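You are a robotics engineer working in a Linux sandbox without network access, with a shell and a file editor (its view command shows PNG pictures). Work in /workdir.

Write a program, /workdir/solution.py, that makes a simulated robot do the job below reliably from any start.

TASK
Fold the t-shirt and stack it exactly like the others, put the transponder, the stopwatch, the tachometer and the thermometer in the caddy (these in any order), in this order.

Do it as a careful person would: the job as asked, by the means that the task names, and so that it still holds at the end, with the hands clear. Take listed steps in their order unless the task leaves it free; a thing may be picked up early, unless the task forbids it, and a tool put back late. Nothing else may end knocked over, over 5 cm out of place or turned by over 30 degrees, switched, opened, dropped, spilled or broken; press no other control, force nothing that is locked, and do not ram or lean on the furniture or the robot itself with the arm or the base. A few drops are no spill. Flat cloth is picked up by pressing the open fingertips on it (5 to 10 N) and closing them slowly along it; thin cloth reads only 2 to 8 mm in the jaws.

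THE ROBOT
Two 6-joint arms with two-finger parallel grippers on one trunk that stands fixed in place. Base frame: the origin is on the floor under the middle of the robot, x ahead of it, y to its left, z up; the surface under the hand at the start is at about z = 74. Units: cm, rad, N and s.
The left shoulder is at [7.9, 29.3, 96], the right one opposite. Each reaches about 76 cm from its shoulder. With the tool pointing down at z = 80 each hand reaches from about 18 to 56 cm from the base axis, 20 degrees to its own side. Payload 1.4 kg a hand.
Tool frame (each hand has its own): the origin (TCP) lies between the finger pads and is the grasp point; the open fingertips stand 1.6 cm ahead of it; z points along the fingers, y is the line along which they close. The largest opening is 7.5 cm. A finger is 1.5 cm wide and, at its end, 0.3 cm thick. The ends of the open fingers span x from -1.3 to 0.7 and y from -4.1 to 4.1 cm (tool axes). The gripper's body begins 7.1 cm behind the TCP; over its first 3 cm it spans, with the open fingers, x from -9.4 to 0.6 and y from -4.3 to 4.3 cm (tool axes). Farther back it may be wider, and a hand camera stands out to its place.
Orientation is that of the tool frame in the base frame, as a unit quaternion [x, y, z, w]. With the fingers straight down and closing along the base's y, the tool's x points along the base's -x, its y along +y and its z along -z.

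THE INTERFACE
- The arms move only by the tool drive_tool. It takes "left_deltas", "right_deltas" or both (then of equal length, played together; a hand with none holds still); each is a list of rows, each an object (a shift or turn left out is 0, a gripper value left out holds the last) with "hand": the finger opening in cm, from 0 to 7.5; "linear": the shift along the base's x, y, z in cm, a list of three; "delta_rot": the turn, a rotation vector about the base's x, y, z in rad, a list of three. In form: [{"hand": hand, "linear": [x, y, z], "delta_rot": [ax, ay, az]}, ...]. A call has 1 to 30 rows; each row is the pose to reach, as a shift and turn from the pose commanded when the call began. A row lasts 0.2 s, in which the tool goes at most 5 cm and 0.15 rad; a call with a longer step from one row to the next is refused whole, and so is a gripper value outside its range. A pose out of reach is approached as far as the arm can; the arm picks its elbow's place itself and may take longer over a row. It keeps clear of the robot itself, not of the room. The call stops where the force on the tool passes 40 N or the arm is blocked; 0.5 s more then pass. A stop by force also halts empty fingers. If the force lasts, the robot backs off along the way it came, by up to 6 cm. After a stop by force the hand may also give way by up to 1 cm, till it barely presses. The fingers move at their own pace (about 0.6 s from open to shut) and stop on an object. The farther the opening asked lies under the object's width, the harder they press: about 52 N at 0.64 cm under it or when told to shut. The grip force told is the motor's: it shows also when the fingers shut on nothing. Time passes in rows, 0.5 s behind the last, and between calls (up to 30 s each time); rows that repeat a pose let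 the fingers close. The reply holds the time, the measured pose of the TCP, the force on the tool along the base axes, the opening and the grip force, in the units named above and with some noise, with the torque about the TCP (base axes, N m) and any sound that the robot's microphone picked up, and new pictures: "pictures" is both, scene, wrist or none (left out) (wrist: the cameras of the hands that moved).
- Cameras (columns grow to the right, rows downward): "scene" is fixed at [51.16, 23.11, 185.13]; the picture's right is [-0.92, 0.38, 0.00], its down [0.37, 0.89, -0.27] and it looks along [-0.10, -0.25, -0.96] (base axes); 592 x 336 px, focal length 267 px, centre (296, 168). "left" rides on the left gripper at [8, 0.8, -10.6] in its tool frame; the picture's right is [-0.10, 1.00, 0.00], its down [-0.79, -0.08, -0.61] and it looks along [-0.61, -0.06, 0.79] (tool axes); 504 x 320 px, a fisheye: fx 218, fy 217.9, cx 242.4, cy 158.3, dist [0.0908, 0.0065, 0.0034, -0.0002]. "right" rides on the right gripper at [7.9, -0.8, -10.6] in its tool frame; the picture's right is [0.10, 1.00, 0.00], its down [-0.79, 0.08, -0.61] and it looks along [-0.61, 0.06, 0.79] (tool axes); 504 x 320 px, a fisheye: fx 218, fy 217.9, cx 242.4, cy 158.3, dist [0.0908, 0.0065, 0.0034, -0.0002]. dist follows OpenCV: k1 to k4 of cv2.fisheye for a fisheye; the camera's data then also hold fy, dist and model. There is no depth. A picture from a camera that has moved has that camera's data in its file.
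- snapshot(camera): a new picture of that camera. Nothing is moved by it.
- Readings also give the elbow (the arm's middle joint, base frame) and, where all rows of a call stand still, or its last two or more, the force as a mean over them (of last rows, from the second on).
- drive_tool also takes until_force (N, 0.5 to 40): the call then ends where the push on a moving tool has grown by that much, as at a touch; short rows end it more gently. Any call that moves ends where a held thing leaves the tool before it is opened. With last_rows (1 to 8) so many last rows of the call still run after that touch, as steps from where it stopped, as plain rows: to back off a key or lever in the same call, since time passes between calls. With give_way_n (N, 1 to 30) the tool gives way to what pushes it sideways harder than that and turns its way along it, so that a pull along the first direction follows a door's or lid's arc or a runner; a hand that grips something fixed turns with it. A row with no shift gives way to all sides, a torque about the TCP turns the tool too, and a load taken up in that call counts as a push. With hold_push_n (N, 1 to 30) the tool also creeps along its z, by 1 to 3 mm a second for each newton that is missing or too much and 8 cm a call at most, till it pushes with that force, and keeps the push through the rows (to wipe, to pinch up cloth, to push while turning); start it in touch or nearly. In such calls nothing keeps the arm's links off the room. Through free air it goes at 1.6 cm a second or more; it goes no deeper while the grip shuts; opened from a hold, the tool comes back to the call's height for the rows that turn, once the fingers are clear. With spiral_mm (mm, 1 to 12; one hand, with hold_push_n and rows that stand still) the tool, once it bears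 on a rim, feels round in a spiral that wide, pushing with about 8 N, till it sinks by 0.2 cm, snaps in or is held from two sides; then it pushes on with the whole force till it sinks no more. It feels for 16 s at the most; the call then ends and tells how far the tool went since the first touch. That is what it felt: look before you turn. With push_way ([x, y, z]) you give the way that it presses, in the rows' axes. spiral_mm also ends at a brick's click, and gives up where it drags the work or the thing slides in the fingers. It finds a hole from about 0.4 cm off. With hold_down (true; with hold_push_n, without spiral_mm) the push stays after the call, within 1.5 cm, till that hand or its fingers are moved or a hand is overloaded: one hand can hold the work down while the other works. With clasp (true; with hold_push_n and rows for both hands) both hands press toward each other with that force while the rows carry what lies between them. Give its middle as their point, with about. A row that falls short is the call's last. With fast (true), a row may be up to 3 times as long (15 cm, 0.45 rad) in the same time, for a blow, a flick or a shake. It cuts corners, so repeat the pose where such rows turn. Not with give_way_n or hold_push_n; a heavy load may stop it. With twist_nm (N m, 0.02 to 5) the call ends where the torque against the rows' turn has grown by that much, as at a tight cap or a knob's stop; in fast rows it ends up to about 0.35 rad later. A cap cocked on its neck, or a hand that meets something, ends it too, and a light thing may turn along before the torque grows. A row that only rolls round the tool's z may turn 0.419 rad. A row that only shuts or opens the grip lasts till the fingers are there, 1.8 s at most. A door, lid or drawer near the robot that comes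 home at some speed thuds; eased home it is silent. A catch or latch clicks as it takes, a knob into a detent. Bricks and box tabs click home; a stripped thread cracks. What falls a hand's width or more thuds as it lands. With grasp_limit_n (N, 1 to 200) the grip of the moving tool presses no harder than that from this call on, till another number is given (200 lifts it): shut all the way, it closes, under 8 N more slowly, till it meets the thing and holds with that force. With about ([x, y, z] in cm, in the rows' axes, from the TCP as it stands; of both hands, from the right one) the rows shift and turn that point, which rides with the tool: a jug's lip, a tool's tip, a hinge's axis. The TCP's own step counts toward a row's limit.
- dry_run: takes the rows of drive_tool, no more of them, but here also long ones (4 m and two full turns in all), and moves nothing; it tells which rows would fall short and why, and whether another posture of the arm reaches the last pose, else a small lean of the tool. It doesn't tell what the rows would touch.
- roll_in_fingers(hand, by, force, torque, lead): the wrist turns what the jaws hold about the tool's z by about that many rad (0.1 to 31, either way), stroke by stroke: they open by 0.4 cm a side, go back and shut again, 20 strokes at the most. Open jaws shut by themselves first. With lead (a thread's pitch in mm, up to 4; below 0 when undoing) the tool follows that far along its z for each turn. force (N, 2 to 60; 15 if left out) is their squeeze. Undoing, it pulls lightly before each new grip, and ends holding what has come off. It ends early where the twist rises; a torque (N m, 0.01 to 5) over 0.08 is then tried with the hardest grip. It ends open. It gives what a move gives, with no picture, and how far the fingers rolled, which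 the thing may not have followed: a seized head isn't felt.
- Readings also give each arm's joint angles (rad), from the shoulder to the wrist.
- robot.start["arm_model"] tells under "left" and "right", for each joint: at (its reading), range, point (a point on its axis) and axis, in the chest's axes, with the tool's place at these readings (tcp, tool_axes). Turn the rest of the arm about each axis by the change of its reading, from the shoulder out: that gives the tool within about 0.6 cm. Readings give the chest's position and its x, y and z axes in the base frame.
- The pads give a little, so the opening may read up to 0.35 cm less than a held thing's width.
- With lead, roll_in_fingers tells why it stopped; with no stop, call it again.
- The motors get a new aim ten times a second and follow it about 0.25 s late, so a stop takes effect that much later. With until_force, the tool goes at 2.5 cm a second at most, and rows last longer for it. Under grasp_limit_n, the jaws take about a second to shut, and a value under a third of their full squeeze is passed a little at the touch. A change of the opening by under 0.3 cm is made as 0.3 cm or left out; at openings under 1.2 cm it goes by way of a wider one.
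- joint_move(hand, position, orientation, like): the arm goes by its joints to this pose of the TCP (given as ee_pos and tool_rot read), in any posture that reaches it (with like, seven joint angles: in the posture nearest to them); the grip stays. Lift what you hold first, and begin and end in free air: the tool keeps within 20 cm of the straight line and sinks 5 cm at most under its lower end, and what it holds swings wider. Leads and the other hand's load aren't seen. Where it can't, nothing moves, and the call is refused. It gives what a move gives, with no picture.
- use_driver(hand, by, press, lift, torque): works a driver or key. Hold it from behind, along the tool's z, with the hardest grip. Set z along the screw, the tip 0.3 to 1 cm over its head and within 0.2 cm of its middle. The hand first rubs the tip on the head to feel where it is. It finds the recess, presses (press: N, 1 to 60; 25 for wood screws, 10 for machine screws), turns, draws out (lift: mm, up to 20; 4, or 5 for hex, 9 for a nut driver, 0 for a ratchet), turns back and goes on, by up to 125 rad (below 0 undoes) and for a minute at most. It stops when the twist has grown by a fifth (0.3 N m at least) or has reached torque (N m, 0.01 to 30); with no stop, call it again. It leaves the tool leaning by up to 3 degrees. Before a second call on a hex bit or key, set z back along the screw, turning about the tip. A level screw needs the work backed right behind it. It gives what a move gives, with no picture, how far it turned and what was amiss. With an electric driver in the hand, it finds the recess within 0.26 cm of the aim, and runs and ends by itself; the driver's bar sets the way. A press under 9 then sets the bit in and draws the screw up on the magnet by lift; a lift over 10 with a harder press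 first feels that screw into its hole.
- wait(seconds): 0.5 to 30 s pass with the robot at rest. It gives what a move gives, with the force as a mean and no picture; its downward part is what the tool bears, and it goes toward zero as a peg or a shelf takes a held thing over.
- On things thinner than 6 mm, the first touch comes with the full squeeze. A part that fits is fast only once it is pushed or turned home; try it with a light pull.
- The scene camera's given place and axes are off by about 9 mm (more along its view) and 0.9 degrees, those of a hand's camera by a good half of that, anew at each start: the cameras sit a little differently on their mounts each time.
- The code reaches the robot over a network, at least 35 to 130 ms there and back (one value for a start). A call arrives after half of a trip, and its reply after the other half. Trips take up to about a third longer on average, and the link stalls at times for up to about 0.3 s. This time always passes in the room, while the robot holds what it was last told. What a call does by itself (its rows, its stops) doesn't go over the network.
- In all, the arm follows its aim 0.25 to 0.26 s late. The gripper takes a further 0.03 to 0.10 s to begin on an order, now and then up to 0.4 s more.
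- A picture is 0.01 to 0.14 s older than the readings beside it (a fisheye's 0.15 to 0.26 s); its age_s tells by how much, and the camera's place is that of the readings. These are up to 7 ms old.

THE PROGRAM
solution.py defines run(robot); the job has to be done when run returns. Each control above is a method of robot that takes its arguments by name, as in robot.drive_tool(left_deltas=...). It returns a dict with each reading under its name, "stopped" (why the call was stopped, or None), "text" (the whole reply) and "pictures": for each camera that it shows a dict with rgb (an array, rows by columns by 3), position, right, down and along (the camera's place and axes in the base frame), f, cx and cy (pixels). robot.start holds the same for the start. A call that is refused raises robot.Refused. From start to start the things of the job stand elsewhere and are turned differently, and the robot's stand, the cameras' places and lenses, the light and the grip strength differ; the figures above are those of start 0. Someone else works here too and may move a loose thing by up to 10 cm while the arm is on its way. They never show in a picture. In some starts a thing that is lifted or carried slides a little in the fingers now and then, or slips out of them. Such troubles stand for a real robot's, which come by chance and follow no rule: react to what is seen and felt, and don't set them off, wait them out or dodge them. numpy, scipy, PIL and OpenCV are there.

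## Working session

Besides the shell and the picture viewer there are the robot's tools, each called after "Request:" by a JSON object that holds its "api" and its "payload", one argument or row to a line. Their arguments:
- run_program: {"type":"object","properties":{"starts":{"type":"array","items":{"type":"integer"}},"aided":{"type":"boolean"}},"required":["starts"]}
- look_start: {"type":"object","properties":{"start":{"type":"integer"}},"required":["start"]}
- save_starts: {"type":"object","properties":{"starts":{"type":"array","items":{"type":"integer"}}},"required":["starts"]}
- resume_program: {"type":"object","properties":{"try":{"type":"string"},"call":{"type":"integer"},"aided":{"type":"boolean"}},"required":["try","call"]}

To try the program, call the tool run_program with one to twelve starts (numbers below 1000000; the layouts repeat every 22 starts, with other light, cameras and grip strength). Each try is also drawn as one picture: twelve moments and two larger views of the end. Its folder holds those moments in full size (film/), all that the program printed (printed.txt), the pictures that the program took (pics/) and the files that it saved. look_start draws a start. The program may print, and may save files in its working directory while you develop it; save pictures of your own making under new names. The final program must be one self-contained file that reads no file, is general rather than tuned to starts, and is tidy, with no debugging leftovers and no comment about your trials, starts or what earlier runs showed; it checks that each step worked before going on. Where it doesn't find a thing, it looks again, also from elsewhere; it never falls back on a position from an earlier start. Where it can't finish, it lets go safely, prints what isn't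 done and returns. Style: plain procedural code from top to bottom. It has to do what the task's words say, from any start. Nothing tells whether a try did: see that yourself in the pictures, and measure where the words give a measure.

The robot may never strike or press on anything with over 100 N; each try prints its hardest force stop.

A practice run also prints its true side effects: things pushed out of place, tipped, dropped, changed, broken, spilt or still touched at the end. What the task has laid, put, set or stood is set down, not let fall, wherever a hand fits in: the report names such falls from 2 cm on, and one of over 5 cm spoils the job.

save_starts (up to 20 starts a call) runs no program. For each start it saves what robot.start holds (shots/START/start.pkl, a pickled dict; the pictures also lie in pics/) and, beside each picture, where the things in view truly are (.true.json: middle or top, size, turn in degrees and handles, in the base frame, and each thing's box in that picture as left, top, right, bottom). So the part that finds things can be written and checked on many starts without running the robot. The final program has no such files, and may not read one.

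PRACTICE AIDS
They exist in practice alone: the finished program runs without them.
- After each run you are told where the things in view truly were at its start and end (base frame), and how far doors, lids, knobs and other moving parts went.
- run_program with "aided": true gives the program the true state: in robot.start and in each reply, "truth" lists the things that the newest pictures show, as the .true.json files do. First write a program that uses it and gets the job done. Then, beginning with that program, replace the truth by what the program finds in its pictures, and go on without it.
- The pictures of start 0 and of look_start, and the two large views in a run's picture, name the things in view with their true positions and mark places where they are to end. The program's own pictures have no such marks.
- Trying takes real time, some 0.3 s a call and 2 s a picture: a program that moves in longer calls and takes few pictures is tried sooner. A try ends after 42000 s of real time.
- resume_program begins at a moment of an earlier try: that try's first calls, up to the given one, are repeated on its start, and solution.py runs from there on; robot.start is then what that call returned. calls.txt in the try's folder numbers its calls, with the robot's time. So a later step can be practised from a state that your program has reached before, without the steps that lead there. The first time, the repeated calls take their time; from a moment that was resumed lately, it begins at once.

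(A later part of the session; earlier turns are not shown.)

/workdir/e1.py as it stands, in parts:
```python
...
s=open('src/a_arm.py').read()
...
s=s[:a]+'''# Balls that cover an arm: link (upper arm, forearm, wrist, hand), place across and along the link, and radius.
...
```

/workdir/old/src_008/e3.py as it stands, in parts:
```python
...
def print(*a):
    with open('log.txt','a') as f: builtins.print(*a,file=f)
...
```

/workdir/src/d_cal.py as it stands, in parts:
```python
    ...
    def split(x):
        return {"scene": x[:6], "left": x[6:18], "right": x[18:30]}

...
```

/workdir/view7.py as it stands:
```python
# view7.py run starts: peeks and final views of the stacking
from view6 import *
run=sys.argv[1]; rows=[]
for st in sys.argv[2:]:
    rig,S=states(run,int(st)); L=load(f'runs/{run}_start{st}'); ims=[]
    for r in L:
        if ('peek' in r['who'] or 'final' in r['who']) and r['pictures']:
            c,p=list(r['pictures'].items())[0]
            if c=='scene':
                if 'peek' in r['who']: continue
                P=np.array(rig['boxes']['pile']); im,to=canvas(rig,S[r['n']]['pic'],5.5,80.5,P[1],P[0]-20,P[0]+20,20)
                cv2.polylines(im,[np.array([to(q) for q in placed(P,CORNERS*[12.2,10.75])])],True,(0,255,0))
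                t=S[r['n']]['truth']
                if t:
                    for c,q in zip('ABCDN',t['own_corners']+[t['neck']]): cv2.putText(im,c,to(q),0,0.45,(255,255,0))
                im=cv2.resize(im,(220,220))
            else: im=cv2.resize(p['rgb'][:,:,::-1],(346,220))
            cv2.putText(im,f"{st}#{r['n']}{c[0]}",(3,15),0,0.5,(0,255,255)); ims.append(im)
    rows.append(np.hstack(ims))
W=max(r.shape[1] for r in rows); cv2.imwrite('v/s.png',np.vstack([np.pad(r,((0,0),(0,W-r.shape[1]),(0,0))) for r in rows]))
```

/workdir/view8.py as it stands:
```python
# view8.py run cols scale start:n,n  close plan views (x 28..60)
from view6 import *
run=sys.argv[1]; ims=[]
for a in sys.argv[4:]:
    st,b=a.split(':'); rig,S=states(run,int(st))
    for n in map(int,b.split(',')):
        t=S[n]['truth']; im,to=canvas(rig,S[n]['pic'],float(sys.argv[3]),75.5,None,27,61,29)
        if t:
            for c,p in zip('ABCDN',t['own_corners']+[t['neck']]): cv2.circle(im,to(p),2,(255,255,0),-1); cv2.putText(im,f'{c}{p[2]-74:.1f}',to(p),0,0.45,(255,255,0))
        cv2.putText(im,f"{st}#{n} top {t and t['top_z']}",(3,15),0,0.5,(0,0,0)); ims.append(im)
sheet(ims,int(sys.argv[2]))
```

View /workdir/v/s.png

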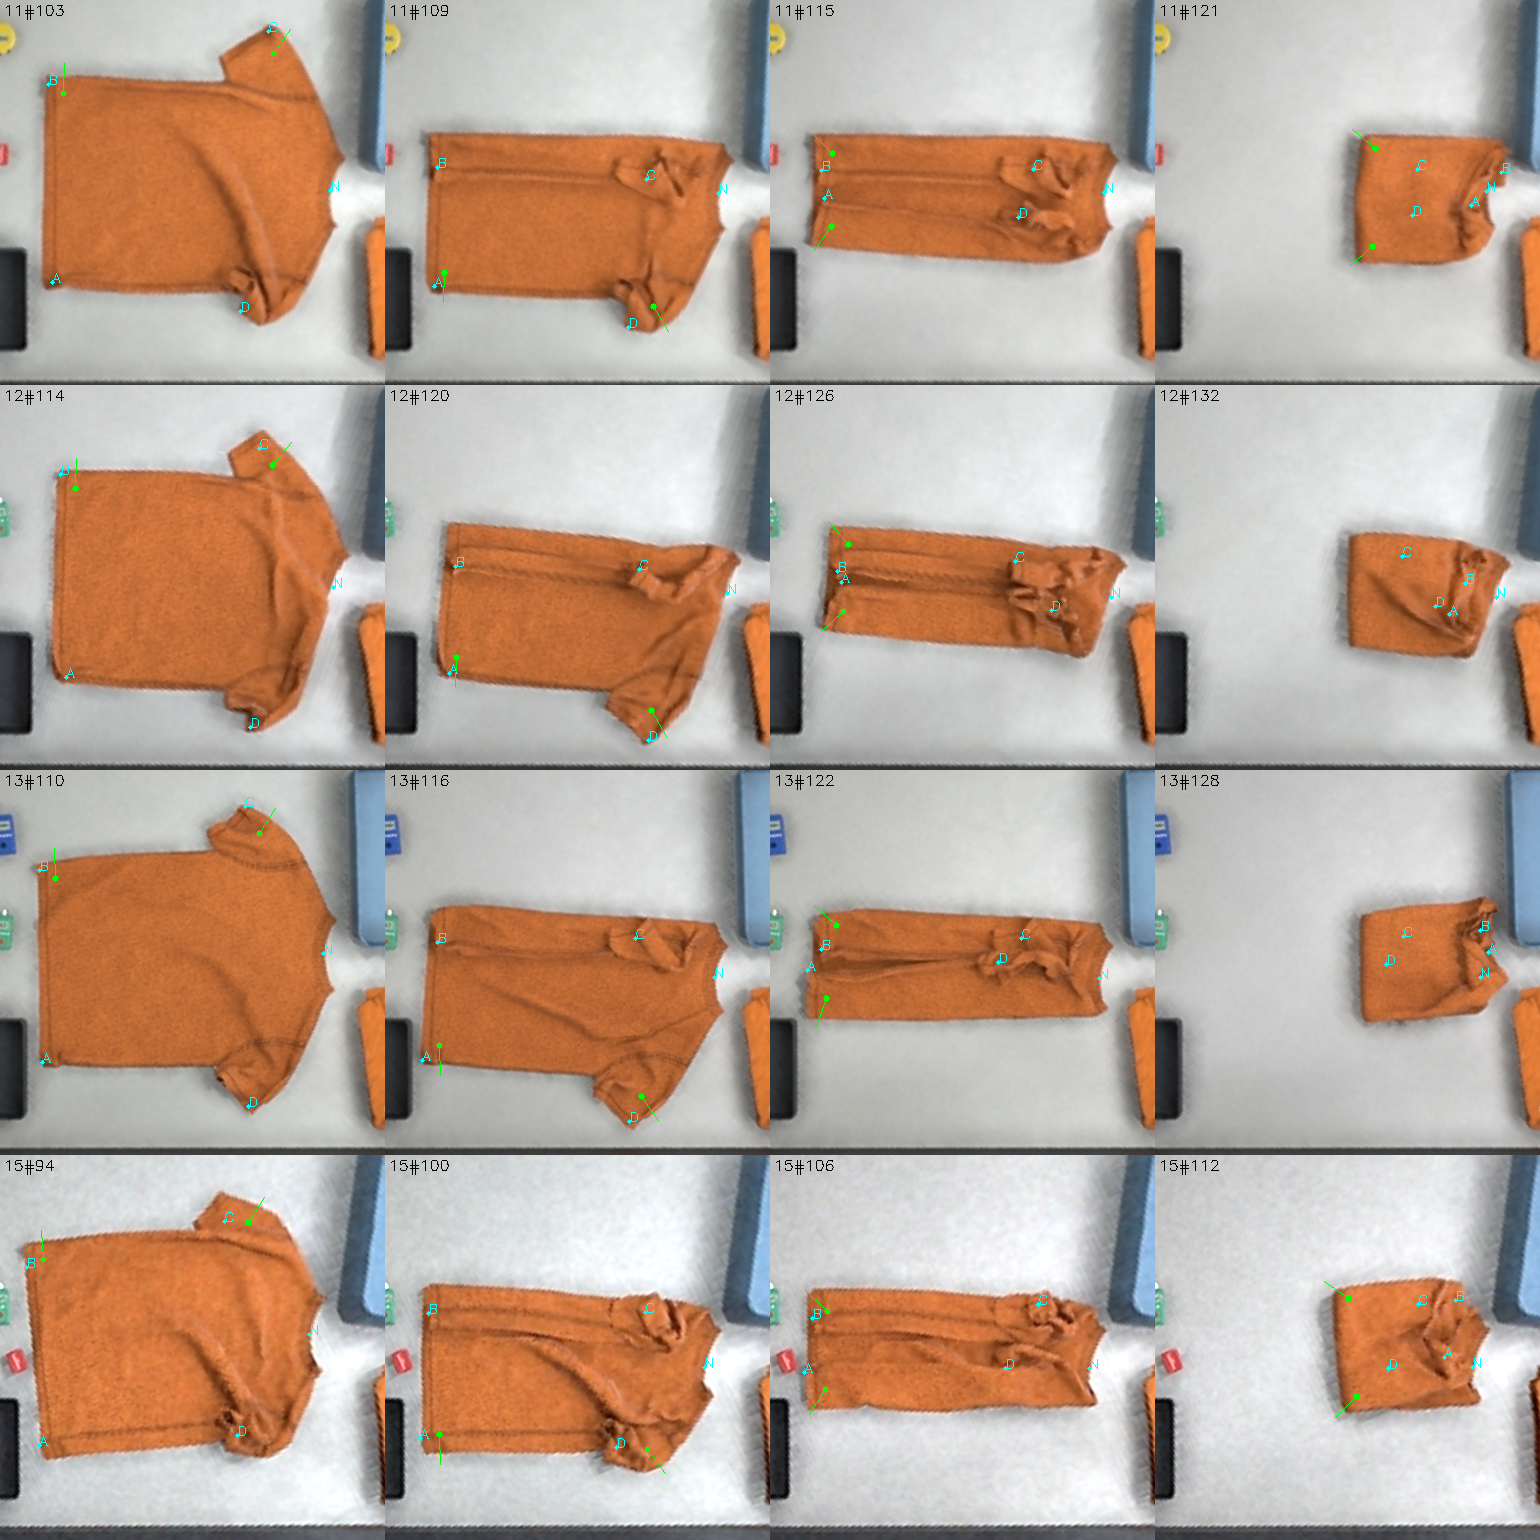

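```bash
cd /workdir && export OMP_NUM_THREADS=1; sed -i "s/'final' in r\['who'\]/'neatly' in r['who']/" view7.py; python view7.py 018 15; python - <<'E'
import cv2,numpy as np
im=cv2.imread('v/s.png'); a=im[:,:1384]; b=im[:,1384:]; b=cv2.resize(b,None,fx=1384/b.shape[1],fy=1384/b.shape[1]); cv2.imwrite('v/s.png',np.vstack([a,b[:,:1384]]))
E
sed -n '/^PACKET/,$p' runs/018_start15/log.txt | head -52 | grep -v settle | cut -c1-260; grep -h -A7 "^FOLD {'right'" runs/018_start1{1,2,3}/log.txt | cut -c1-200
```

```text
PACKET 20.0 23.0
STACK length 23.3 width [-9.6 10.3] cost 2.06 {'left': 23.955489711789564, 'right': 23.72529020218705}
PINCH {'left': (array([37. , -1.2]), -0.8, [0.28, -0.18, -0.94], -2.35), 'right': (array([52.8,  0.2]), -2.2, [0.52, -0.24, -0.82], -0.33)}
#113 t=319.9 real=6963 stack_packet/pinch L[33.5  2.  76.4] F[0 1 4] g6.76/0 R[53.1  3.9 76.3] F[5 5 4] g6.79/0 
#114 t=320.8 real=6978 stack_packet/pinch L[33.5  2.1 76.3] F[0 1 7] g6.74/0 R[53.1  3.9 76.1] F[0 0 6] g6.78/0 
#115 t=323.4 real=7029 stack_packet/pinch L[35.5  0.5 75.4] F[-2  2  9] g0.19/59 R[52.5  1.4 76.2] F[3 3 8] g0.38/11 
#116 t=330.5 real=7150 stack_packet/glide L[ 42.7 -27.5 101.3] F[-1  2 -1] g0.18/59 R[ 43.2 -46.3 103.6] F[-7  1 -4] g0.34/9 
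#117 t=None real=7154 stack_packet/peek 
#118 t=None real=7157 stack_packet/peek 
#119 t=None real=7159 stack_packet/peek 
PEEK A[ 37.7 -30.1  79. ] B[ 42.4 -50.7  83.9] C[ 43.2 -47.8  85.1] D[ 45.8 -31.8  84.8] N[ 42.  -37.4  77.9] top 103.7 open 0.11
#120 t=336.2 real=7245 stack_packet/glide L[ 21.5 -28.2  82.2] F[-2  4  1] g0.18/59 R[ 18.6 -46.9  81.7] F[1 3 0] g0.34/8 
LANDED {'left': array([ 0.4, -0.4,  1.3]), 'right': array([0.1, 0. , 0.1])} {'left': 8.863051132950517, 'right': -8.780386508358664}
#121 t=None real=7247 stack_packet/peek 
#122 t=None real=7251 stack_packet/peek 
#123 t=None real=7254 stack_packet/peek 
PEEK A[ 32.8 -30.1  80.9] B[ 36.6 -50.2  79.1] C[ 35.9 -46.7  79.5] D[ 35.8 -31.   82. ] N[ 44.  -37.1  78.1] top 83.1 open 0.29
#124 t=338.8 real=7283 stack_packet/let_go L[ 22.7 -26.   93.3] F[-7  6 -1] g3.48/0 R[ 20.8 -49.   92.5] F[-1  3 -2] g3.54/0 
#125 t=343.7 real=7291 lies_neatly/withdraw L[ 21.9  40.4 101. ] F[-1 -1 -2] g3.48/0 R[ 27.4 -27.4 101.1] F[-2 -1 -2] g7.5/0 
#127 t=None real=7294 lies_neatly 
#128 t=346.7 real=7298 lies_neatly/withdraw L[ 21.9  40.5 101. ] F[0 0 0] g3.48/0 R[ 27.4 -48.7 101. ] F[-2  4 -2] g7.5/0 
#131 t=None real=7304 lies_neatly 
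#132 t=None real=7305 lies_neatly 
JUTS [1.7 2.  3.2]
END False A[ 33.  -30.1  80.9] B[ 36.6 -50.1  79.1] C[ 35.9 -46.6  79.6] D[ 36.1 -31.   82. ] N[ 43.9 -37.   77.6] top 82.9 open 0.29 [[42.5, -28.0, 77.9], [19.0, -30.0, 80.2], [19.4, -46.7, 80.2], [36.6, -50.1, 79.1]] [([29.6, -38.4, 77.1], -92.0), ([29.9, -3
PINCH {'right': (array([ 35.3, -42.2]), 1.56, [0.28, 0.05, -0.96], -0.0)}
#133 t=352.3 real=7326 take_off_pile/pinch R[ 35.1 -45.   80.5] F[ 2 -2  6] g5.21/1 
#134 t=354.0 real=7360 take_off_pile/pinch R[ 35.1 -43.2  80.5] F[ 1 -3  6] g0.64/20 
#135 t=357.0 real=7406 take_off_pile R[ 35.2 -35.2 121.8] F[-2  0 -6] g0.62/19 
#136 t=360.7 real=7461 take_off_pile/open_up/take_far_end L[33.1 23.4 98.1] F[0 0 1] g6.98/0 R[ 47.3   7.1 134.2] F[-1 -1 -2] g0.61/18 
#138 t=None real=7479 take_off_pile/open_up/take_far_end 
LENGTH 45.8 A[45.3  9.2 89.4] B[47.4  1.3 97.1] C[ 48.9   8.1 133.9] D[ 49.7  11.9 103.5] N[ 55.7   9.4 130. ] top 138.2 open 0.08
#139 t=365.3 real=7547 take_off_pile/open_up/take_far_end R[ 46.9 -22.5 100.8] F[-9 -2 -4] g0.6/18 
#140 t=None real=7550 take_off_pile/open_up/take_far_end 
#141 t=367.6 real=7585 fill_caddy/look_at_instruments/overview/withdraw L[ 21.1  14.3 102.9] F[-1  2 -2] g0.0/44 R[ 21.4 -13.9 103.1] F[ 1  0 -1] g0.6/18 
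#142 t=None real=7588 fill_caddy/look_at_instruments 
ITEMS sto[47.8 44.7]e[ 0.4 -0.1]a-12t0 tac[58.4 39.1]e[ 0.5 -0.2]a-2t0 the[51.6 31.4]e[ 0.2 -0.3]a-0t0 tra[42.7 28.8]e[ 0.5 -0.2]a7t0 cad[28.6 36.6]e[ 0.4 -0.1]a0t0
#143 t=370.4 real=7640 fill_caddy/take_instrument L[42.3 29.  85.1] F[-4  0 -1] g7.5/0 
#146 t=None real=7694 fill_caddy/take_instrument 
ITEMS GRIP True [0.0, 0.0, -1.0] 0.0 0 tra[42.8 29. ]e[0.6 0. ]a0t0
#147 t=375.3 real=7762 fill_caddy/take_instrument L[42.7 29.2 80.2] F[1 0 1] g5.2/0 
#148 t=377.4 real=7804 fill_caddy/take_instrument/touch_down L[42.7 29.2 75.7] F[1 0 0] g5.2/0 
#149 t=379.7 real=7847 fill_caddy/take_instrument L[42.6 29.1 75.6] F[-2  0  1] g2.54/29 
#150 t=381.0 real=7874 fill_caddy/take_instrument L[42.5 29.1 80. ] F[-1  1 -2] g2.53/29 
#151 t=384.9 real=7978 fill_caddy/set_down L[32.1 33.  81.5] F[1 1 0] g2.53/29 
#152 t=387.2 real=8031 fill_caddy/set_down/touch_down L[32.  32.8 76.2] F[0 1 0] g2.53/28 
FOLD {'right': array([ -1. , -40.3]), 'left': array([ -0.2, -40.5])} cost 0.31
PINCH {'right': (array([39.5, 18.6]), -0.6, [0.25, 0.51, -0.82], 1.32), 'left': (array([51.2, 18.5]), -2.37, [-0.02, -0.16, -0.99], -0.68)}
#116 t=270.2 real=6136 fold_packet/fold_hem/fold_over/pinch L[53.3 21.  76. ] F[ 6 -2  6] g6.51/0 R[35.6 18.9 76.5] F[0 2 8] g6.51/0 
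#117 t=272.1 real=6207 fold_packet/fold_hem/fold_over/pinch L[51.9 19.2 75.9] F[5 1 8] g0.3/59 R[37.6 18.7 76.3] F[-4 -2  9] g0.42/6 
#118 t=278.4 real=6460 fold_packet/fold_hem/fold_over/glide L[ 49.6 -21.6  78.6] F[-6 10  2] g0.27/59 R[ 38.3 -22.4  78.7] F[ 0 -1  1] g0.24/60 
LANDED {'right': array([ 0.3, -0. ,  0.4]), 'left': array([-0.1,  0.2,  0.3])}
#119 t=282.6 real=6631 fold_packet/fold_hem/fold_over/let_go L[ 49.8 -26.6  91. ] F[-5  7  0] g3.48/0 R[ 38.1 -27.8  87.9] F[-4  2 -1] g3.54/0 
#120 t=286.2 real=6642 fold_packet/look_at_shirt/withdraw L[ 21.8  36.6 100.8] F[-1 -1 -2] g3.48/0 R[ 22.1 -41.7 100.8] F[ 0  1 -1] g3.54/0 
--
FOLD {'right': array([ -2.8, -36.6]), 'left': array([ -2. , -36.8])} cost 0.22
PINCH {'right': (array([39.4, 22.1]), -0.85, [0.46, 0.32, -0.83], 0.81), 'left': (array([50.3, 21.4]), -2.42, [0.03, -0.23, -0.97], -0.85)}
#127 t=336.2 real=6639 fold_packet/fold_hem/fold_over/pinch L[52.3 23.9 76. ] F[-3 -1  8] g6.54/0 R[36.8 24.6 77.3] F[-2 -7  8] g6.54/0 
#128 t=338.6 real=6742 fold_packet/fold_hem/fold_over/pinch L[51.  22.5 75.8] F[3 2 7] g0.28/58 R[38.2 23.1 77. ] F[0 3 7] g0.42/43 
#129 t=344.7 real=6950 fold_packet/fold_hem/fold_over/glide L[ 47.7 -14.8  79. ] F[-5  7  0] g0.28/57 R[ 36.6 -15.4  79.2] F[ 0 -1  1] g0.42/42 
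LANDED {'right': array([0.3, 0. , 0.1]), 'left': array([0.2, 0.1, 0.6])}
#130 t=347.6 real=6995 fold_packet/fold_hem/fold_over/let_go L[ 47.2 -20.   88.3] F[ 5 -5  0] g3.46/0 R[ 36.1 -20.8  88.1] F[ 0  1 -1] g3.5/0 
#131 t=351.3 real=7002 fold_packet/look_at_shirt/withdraw L[ 22.1  41.1 101. ] F[-2 -1 -2] g3.46/0 R[ 22.1 -35.2 100.8] F[-2  1 -2] g3.5/0 
--
FOLD {'right': array([  1.6, -42.6]), 'left': array([  2.2, -38.4])} cost 0.28
PINCH {'right': (array([39.2, 18.5]), -0.34, [0.15, 0.47, -0.87], 1.5), 'left': (array([50.9, 16.9]), -2.31, [-0.02, -0.16, -0.99], -0.7)}
#123 t=318.1 real=6934 fold_packet/fold_hem/fold_over/pinch L[52.8 19.9 76. ] F[-5  1  6] g6.47/0 R[36.  18.2 77.1] F[0 0 9] g6.47/0 
#124 t=320.1 real=6981 fold_packet/fold_hem/fold_over/pinch L[51.6 18.2 75.8] F[4 1 7] g0.33/52 R[38.4 18.1 76.9] F[-3 -2  8] g0.33/46 
#125 t=327.1 real=7144 fold_packet/fold_hem/fold_over/glide L[ 52.1 -20.8  78.7] F[ 4 -6 -1] g0.33/51 R[ 40.7 -25.   79.1] F[ 2 -1 -1] g0.33/46 
LANDED {'right': array([ 0.1, -0.1, -0.1]), 'left': array([-0.1, -0. ,  0.6])}
#126 t=336.1 real=7283 fold_packet/fold_hem/fold_over/let_go L[ 52.4 -26.   91.3] F[ 2 -2  0] g3.51/0 R[ 40.9 -30.5  90.7] F[ 4 -2  0] g3.51/0 
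#127 t=339.9 real=7290 fold_packet/look_at_shirt/withdraw L[ 22.   35.8 100.8] F[ 0 -1 -2] g3.51/0 R[ 22.1 -42.6 100.8] F[-2  3 -2] g3.51/0 
```

View /workdir/v/s.png

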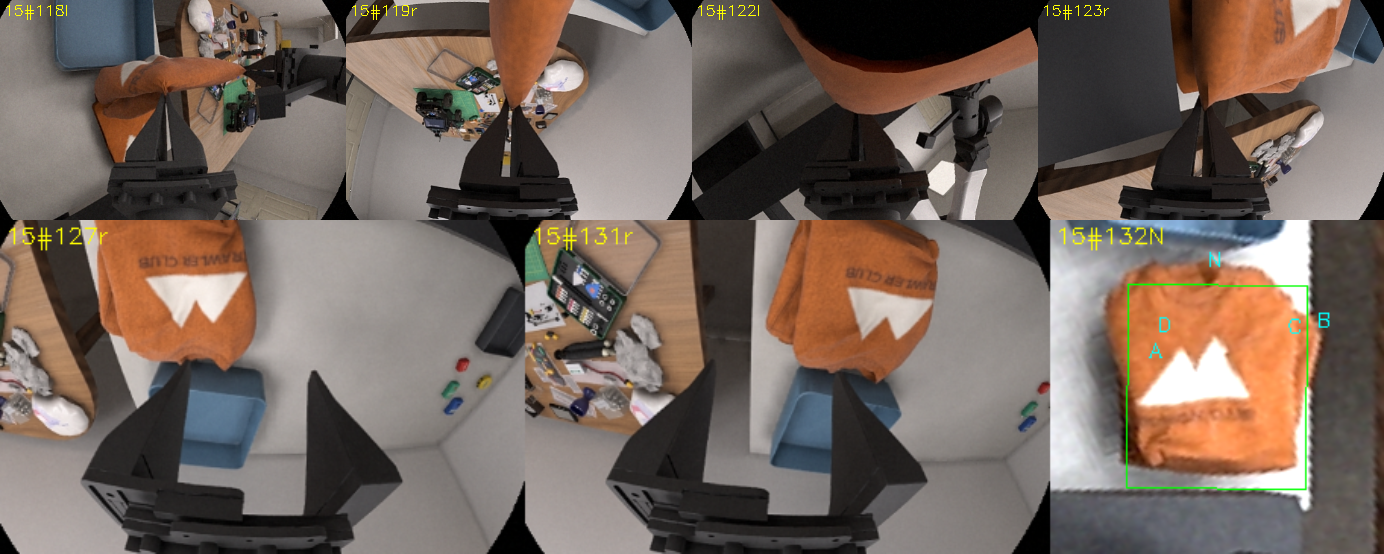

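```bash
cd /workdir && export OMP_NUM_THREADS=1; for s in 11 12 13 15; do grep -h -E "^HALF|^FOLD \{'left" runs/018_start$s/log.txt | uniq | cut -c1-100; echo; done; python - <<'E'
import re,subprocess
a=[]
for s in (1,7,9,10):
    L=[l.split() for l in open(f'runs/017_start{s}/log.txt') if l.startswith('#')]
    k=[l[0][1:] for l in L if l[3].endswith('look_at_shirt')][-2:]
    a.append(f"{s}:"+','.join(k))
print(a); subprocess.run(['python','view8.py','017','4','7']+a)
E
diff old/017/i_fold.py old/018/i_fold.py | head -60; ls runs | cut -c1-3 | uniq -c | tr '\n' ' '; cat ds.py | head -30
```

```text
HALF -1 [17.2 17.2 17.  16.9 23.6 26.4 25.4]
FOLD {'left': array([-9.5,  0.4]), 'right': array([-21. ,  -0.1])} cost 0.78
HALF -1 [7.9 8.2 8.2 8.3 8.7 8.7 8.6]
HALF 1 [17.3 17.4 17.4 17.4 17.2 22.2 21.8]
FOLD {'left': array([ 9. , -0.4]), 'right': array([14.1, -1.6])} cost 0.14
HALF 1 [10.2 10.4 10.7 10.9 10.9 11.  10.9]

HALF -1 [17.1 17.5 17.8 17.9 23.1 25.  22.5]
FOLD {'left': array([-9.1,  0.6]), 'right': array([-16.7,   0. ])} cost 0.59
HALF -1 [8.5 8.5 8.3 7.9 7.8 7.3 7.3]
HALF 1 [15.9 16.3 16.4 16.5 20.2 24.1 23.8]
FOLD {'left': array([ 8.8, -0.5]), 'right': array([15.9, -2. ])} cost 0.44
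HALF 1 [ 8.6  8.8  9.1  9.2  9.2  9.1 10. ]

HALF -1 [16.6 16.9 17.  17.1 21.7 24.1 22.5]
FOLD {'left': array([-8.9, -0.3]), 'right': array([-16.2,  -1.5])} cost 0.58
HALF -1 [8.9 8.8 8.4 7.5 6.8 6.4 5.7]
HALF 1 [16.5 17.3 17.8 18.4 25.6 27.1 24.1]
FOLD {'left': array([9.5, 0.3]), 'right': array([21.4, -0.4])} cost 0.4
HALF 1 [8.9 9.3 9.5 9.6 9.6 9.7 9.6]

HALF -1 [17.4 17.9 18.1 18.1 22.  23.5 21.8]
FOLD {'left': array([-9.1, -0.4]), 'right': array([-14.7,  -1.7])} cost 0.92
HALF -1 [10.   9.6  9.1  8.3  7.5  6.6  6.7]
HALF 1 [16.6 16.9 17.2 17.5 19.5 20.8 20.8]
FOLD {'left': array([9.6, 0.4]), 'right': array([12.9, -0.4])} cost 0.11
HALF 1 [ 9.6  9.9 10.4 10.9 10.7 10.5 10.9]

['1:98,105', '7:106,112', '9:123,129', '10:97,108']
2d1
< # ---------------------------------------------------------------- folding and stacking the shirt
4,5c3,6
< HEM_HALF, SHOULDER_HALF = 9.6, 10.7
< STRIP_HALF = np.array([[HEM_HALF, 0], [SHOULDER_HALF, 44.7], NECK_SIDE, [2, 45.6]])
---
> # ---------------------------------------------------------------- folding the shirt
> 
> HEM_HALF, SHOULDER_HALF = 8.5, 11.0
> STRIP_HALF = np.array([[HEM_HALF + 0.4, 0], [10.6, 24], [SHOULDER_HALF, 44.6], NECK_SIDE, [2, 45.6]])
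6a8
> NEAR, FAR = 1, -1
18c20
<     if not pinch(rig, spots, plan, kind):
---
>     if cost > 5 or not pinch(rig, spots, plan, kind):
22c24
<                      yaw_of(plan[s]) + t * mirrored(yaw_of(plan[s])), travel, 0.6 * t) for s, way in ways.items()}
---
>                      yaw_of(plan[s]) + t * mirrored(yaw_of(plan[s])), travel, 0.8 * t) for s, way in ways.items()}
26c28
<     let_go(rig, dict.fromkeys(spots, 5 * level(travel)))
---
>     let_go(rig, dict.fromkeys(spots, 5.5 * level(travel) - UP))
35,36c37,43
<     angle = angle_of(ends[1] - ends[0]) - np.pi / 2
<     return np.append(ends[1] - placed([0, 0, angle], [0, NECK_SIDE[1]]), angle)
---
>     return frame_between(*ends)
> 
> 
> def frame_between(foot, neck):
>     """The frame of a shirt with its neck there and its middle line through foot."""
>     angle = angle_of(neck - foot) - np.pi / 2
>     return np.append(neck - placed([0, 0, angle], [0, NECK_SIDE[1]]), angle)
40,49c47,60
<     """Folds one side with its sleeve onto the back."""
<     travel = frame[2] + np.pi * (side > 0)
<     (hem, _), (sleeve, _) = side_spots(rig, mask, frame, side)[0]
<     spots = dict(zip(roles(frame), (clear_spot(rig, hem + 0.5 * level(travel - 0.8 * side), travel, SHEET),
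<                                     clear_spot(rig, sleeve, travel + 0.6 * side, SHEET))))
<     ends = {}
<     for s, (point, _) in spots.items():
<         u, v = seen_from(frame, point)
<         ends[s] = point + max(2 * (side * u - np.interp(v, STRIP_HALF[:2, 1], STRIP_HALF[:2, 0])) - 0.8, 3) * level(travel)
<     return fold_over(rig, spots, ends, SHEET, 1.8)
---
>     """Folds onto the back as much of one side, at the hem and at the sleeve, as still lies outside its crease."""
>     travel, spots, ends = frame[2] + np.pi * (side > 0), {}, {}
>     (hem, _), place, _ = grip_on(rig, mask, frame, HEM_GRIP, side)
>     (sleeve, _), _, _ = grip_on(rig, mask, frame, CUFF_GRIP, side)
>     reach = half_width(mask, frame, side)
>     if reach[:3].max() > HEM_HALF + 3:
>         spots["left"] = clear_spot(rig, hem + 0.5 * level(travel - 0.8 * side), travel, SHEET)
>         flap = min(side * place[0], side * seen_from(frame, hem)[0] + 1) - HEM_HALF
>         ends["left"] = spots["left"][0] + max(2 * flap - 1.4, 5) * level(travel)
>     if reach[3:].max() > SHOULDER_HALF + 2:
>         spots["right"] = clear_spot(rig, sleeve, travel + 0.6 * side, SHEET)
>         flap = side * seen_from(frame, sleeve)[0] - SHOULDER_HALF
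>         ends["right"] = sleeve + max(1.8 * flap + 0.6, 4) * level(travel) + level(frame[2] + np.pi / 2)
      1 003       1 004       6 005       6 006      12 007      12 008      12 009      12 010       4 011       2 012       1 013       1 014      12 015      12 016      12 017      12 018 # dataset of laid states: scene pictures with a fix from the true places of items
import glob,re,pickle,sys
from rd import *
ns={}
exec(''.join(open(f'/workdir/src/{f}.py').read() for f in ('a_arm','b_move','c_cam','d_cal')),ns); globals().update({k:v for k,v in ns.items() if not k.startswith('__')})
def truefix(pics,truth):
    T={x['name']:x for x in truth[::-1]}; P=[];U=[]
    pl=T['folded club t-shirt']; a=np.radians(pl['yaw']+90)
    marks={n:np.r_[T[n]['centre'][:2],74+MARK_HEIGHT[n]] for n in INSTRUMENTS if n in T and n!='tachometer'}
    marks['print']=np.r_[pl['centre'][:2],78]-5.3*level(a)
    for p in pics:
        for n,m in marks.items():
            o=find_mark(p,n,m,6)
            if o is not None: P.append(m);U.append(project(p,mark_place(n,o)))
    if not P: return np.zeros(6)
    f=lambda x:np.r_[x[:3]/.7,x[3:]/.01,((project(moved_camera(pics[0],x),P)-U)/.7).ravel()]
    return optimize.least_squares(f,np.zeros(6),loss='soft_l1').x
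if __name__=='__main__':
  out=[]
  for d in sorted(glob.glob('runs/00[78]_start*'),key=lambda d:(d[5:8],int(d.split('start')[1]))):
    L=load(d); R=[r for r in L if 'scene' in r['pictures']]
    fix=truefix([r['pictures']['scene'] for r in R[:1]+[r for r in R if 'look' in r['who']][:1]],L[0]['truth'])
    pile=[x for x in L[0]['truth'] if x['name'].startswith('folded')][0]
    for r in R:
        t=shirt(r)
        if t and t['top_z']<86 and r['n']>0 and r.get('left_ee_pos',[0,30])[1]>24 and r.get('right_ee_pos',[0,-30])[1]<-24:
            out.append(dict(tag=f"{d[6:8]}.{d.split('start')[1]}#{r['n']}",pic=moved_camera(r['pictures']['scene'],fix),truth=t,pile=pile,all=L[0]['truth']))
  pickle.dump(out,open('v/ds.pkl','wb')); print([o['tag'] for o in out])
```

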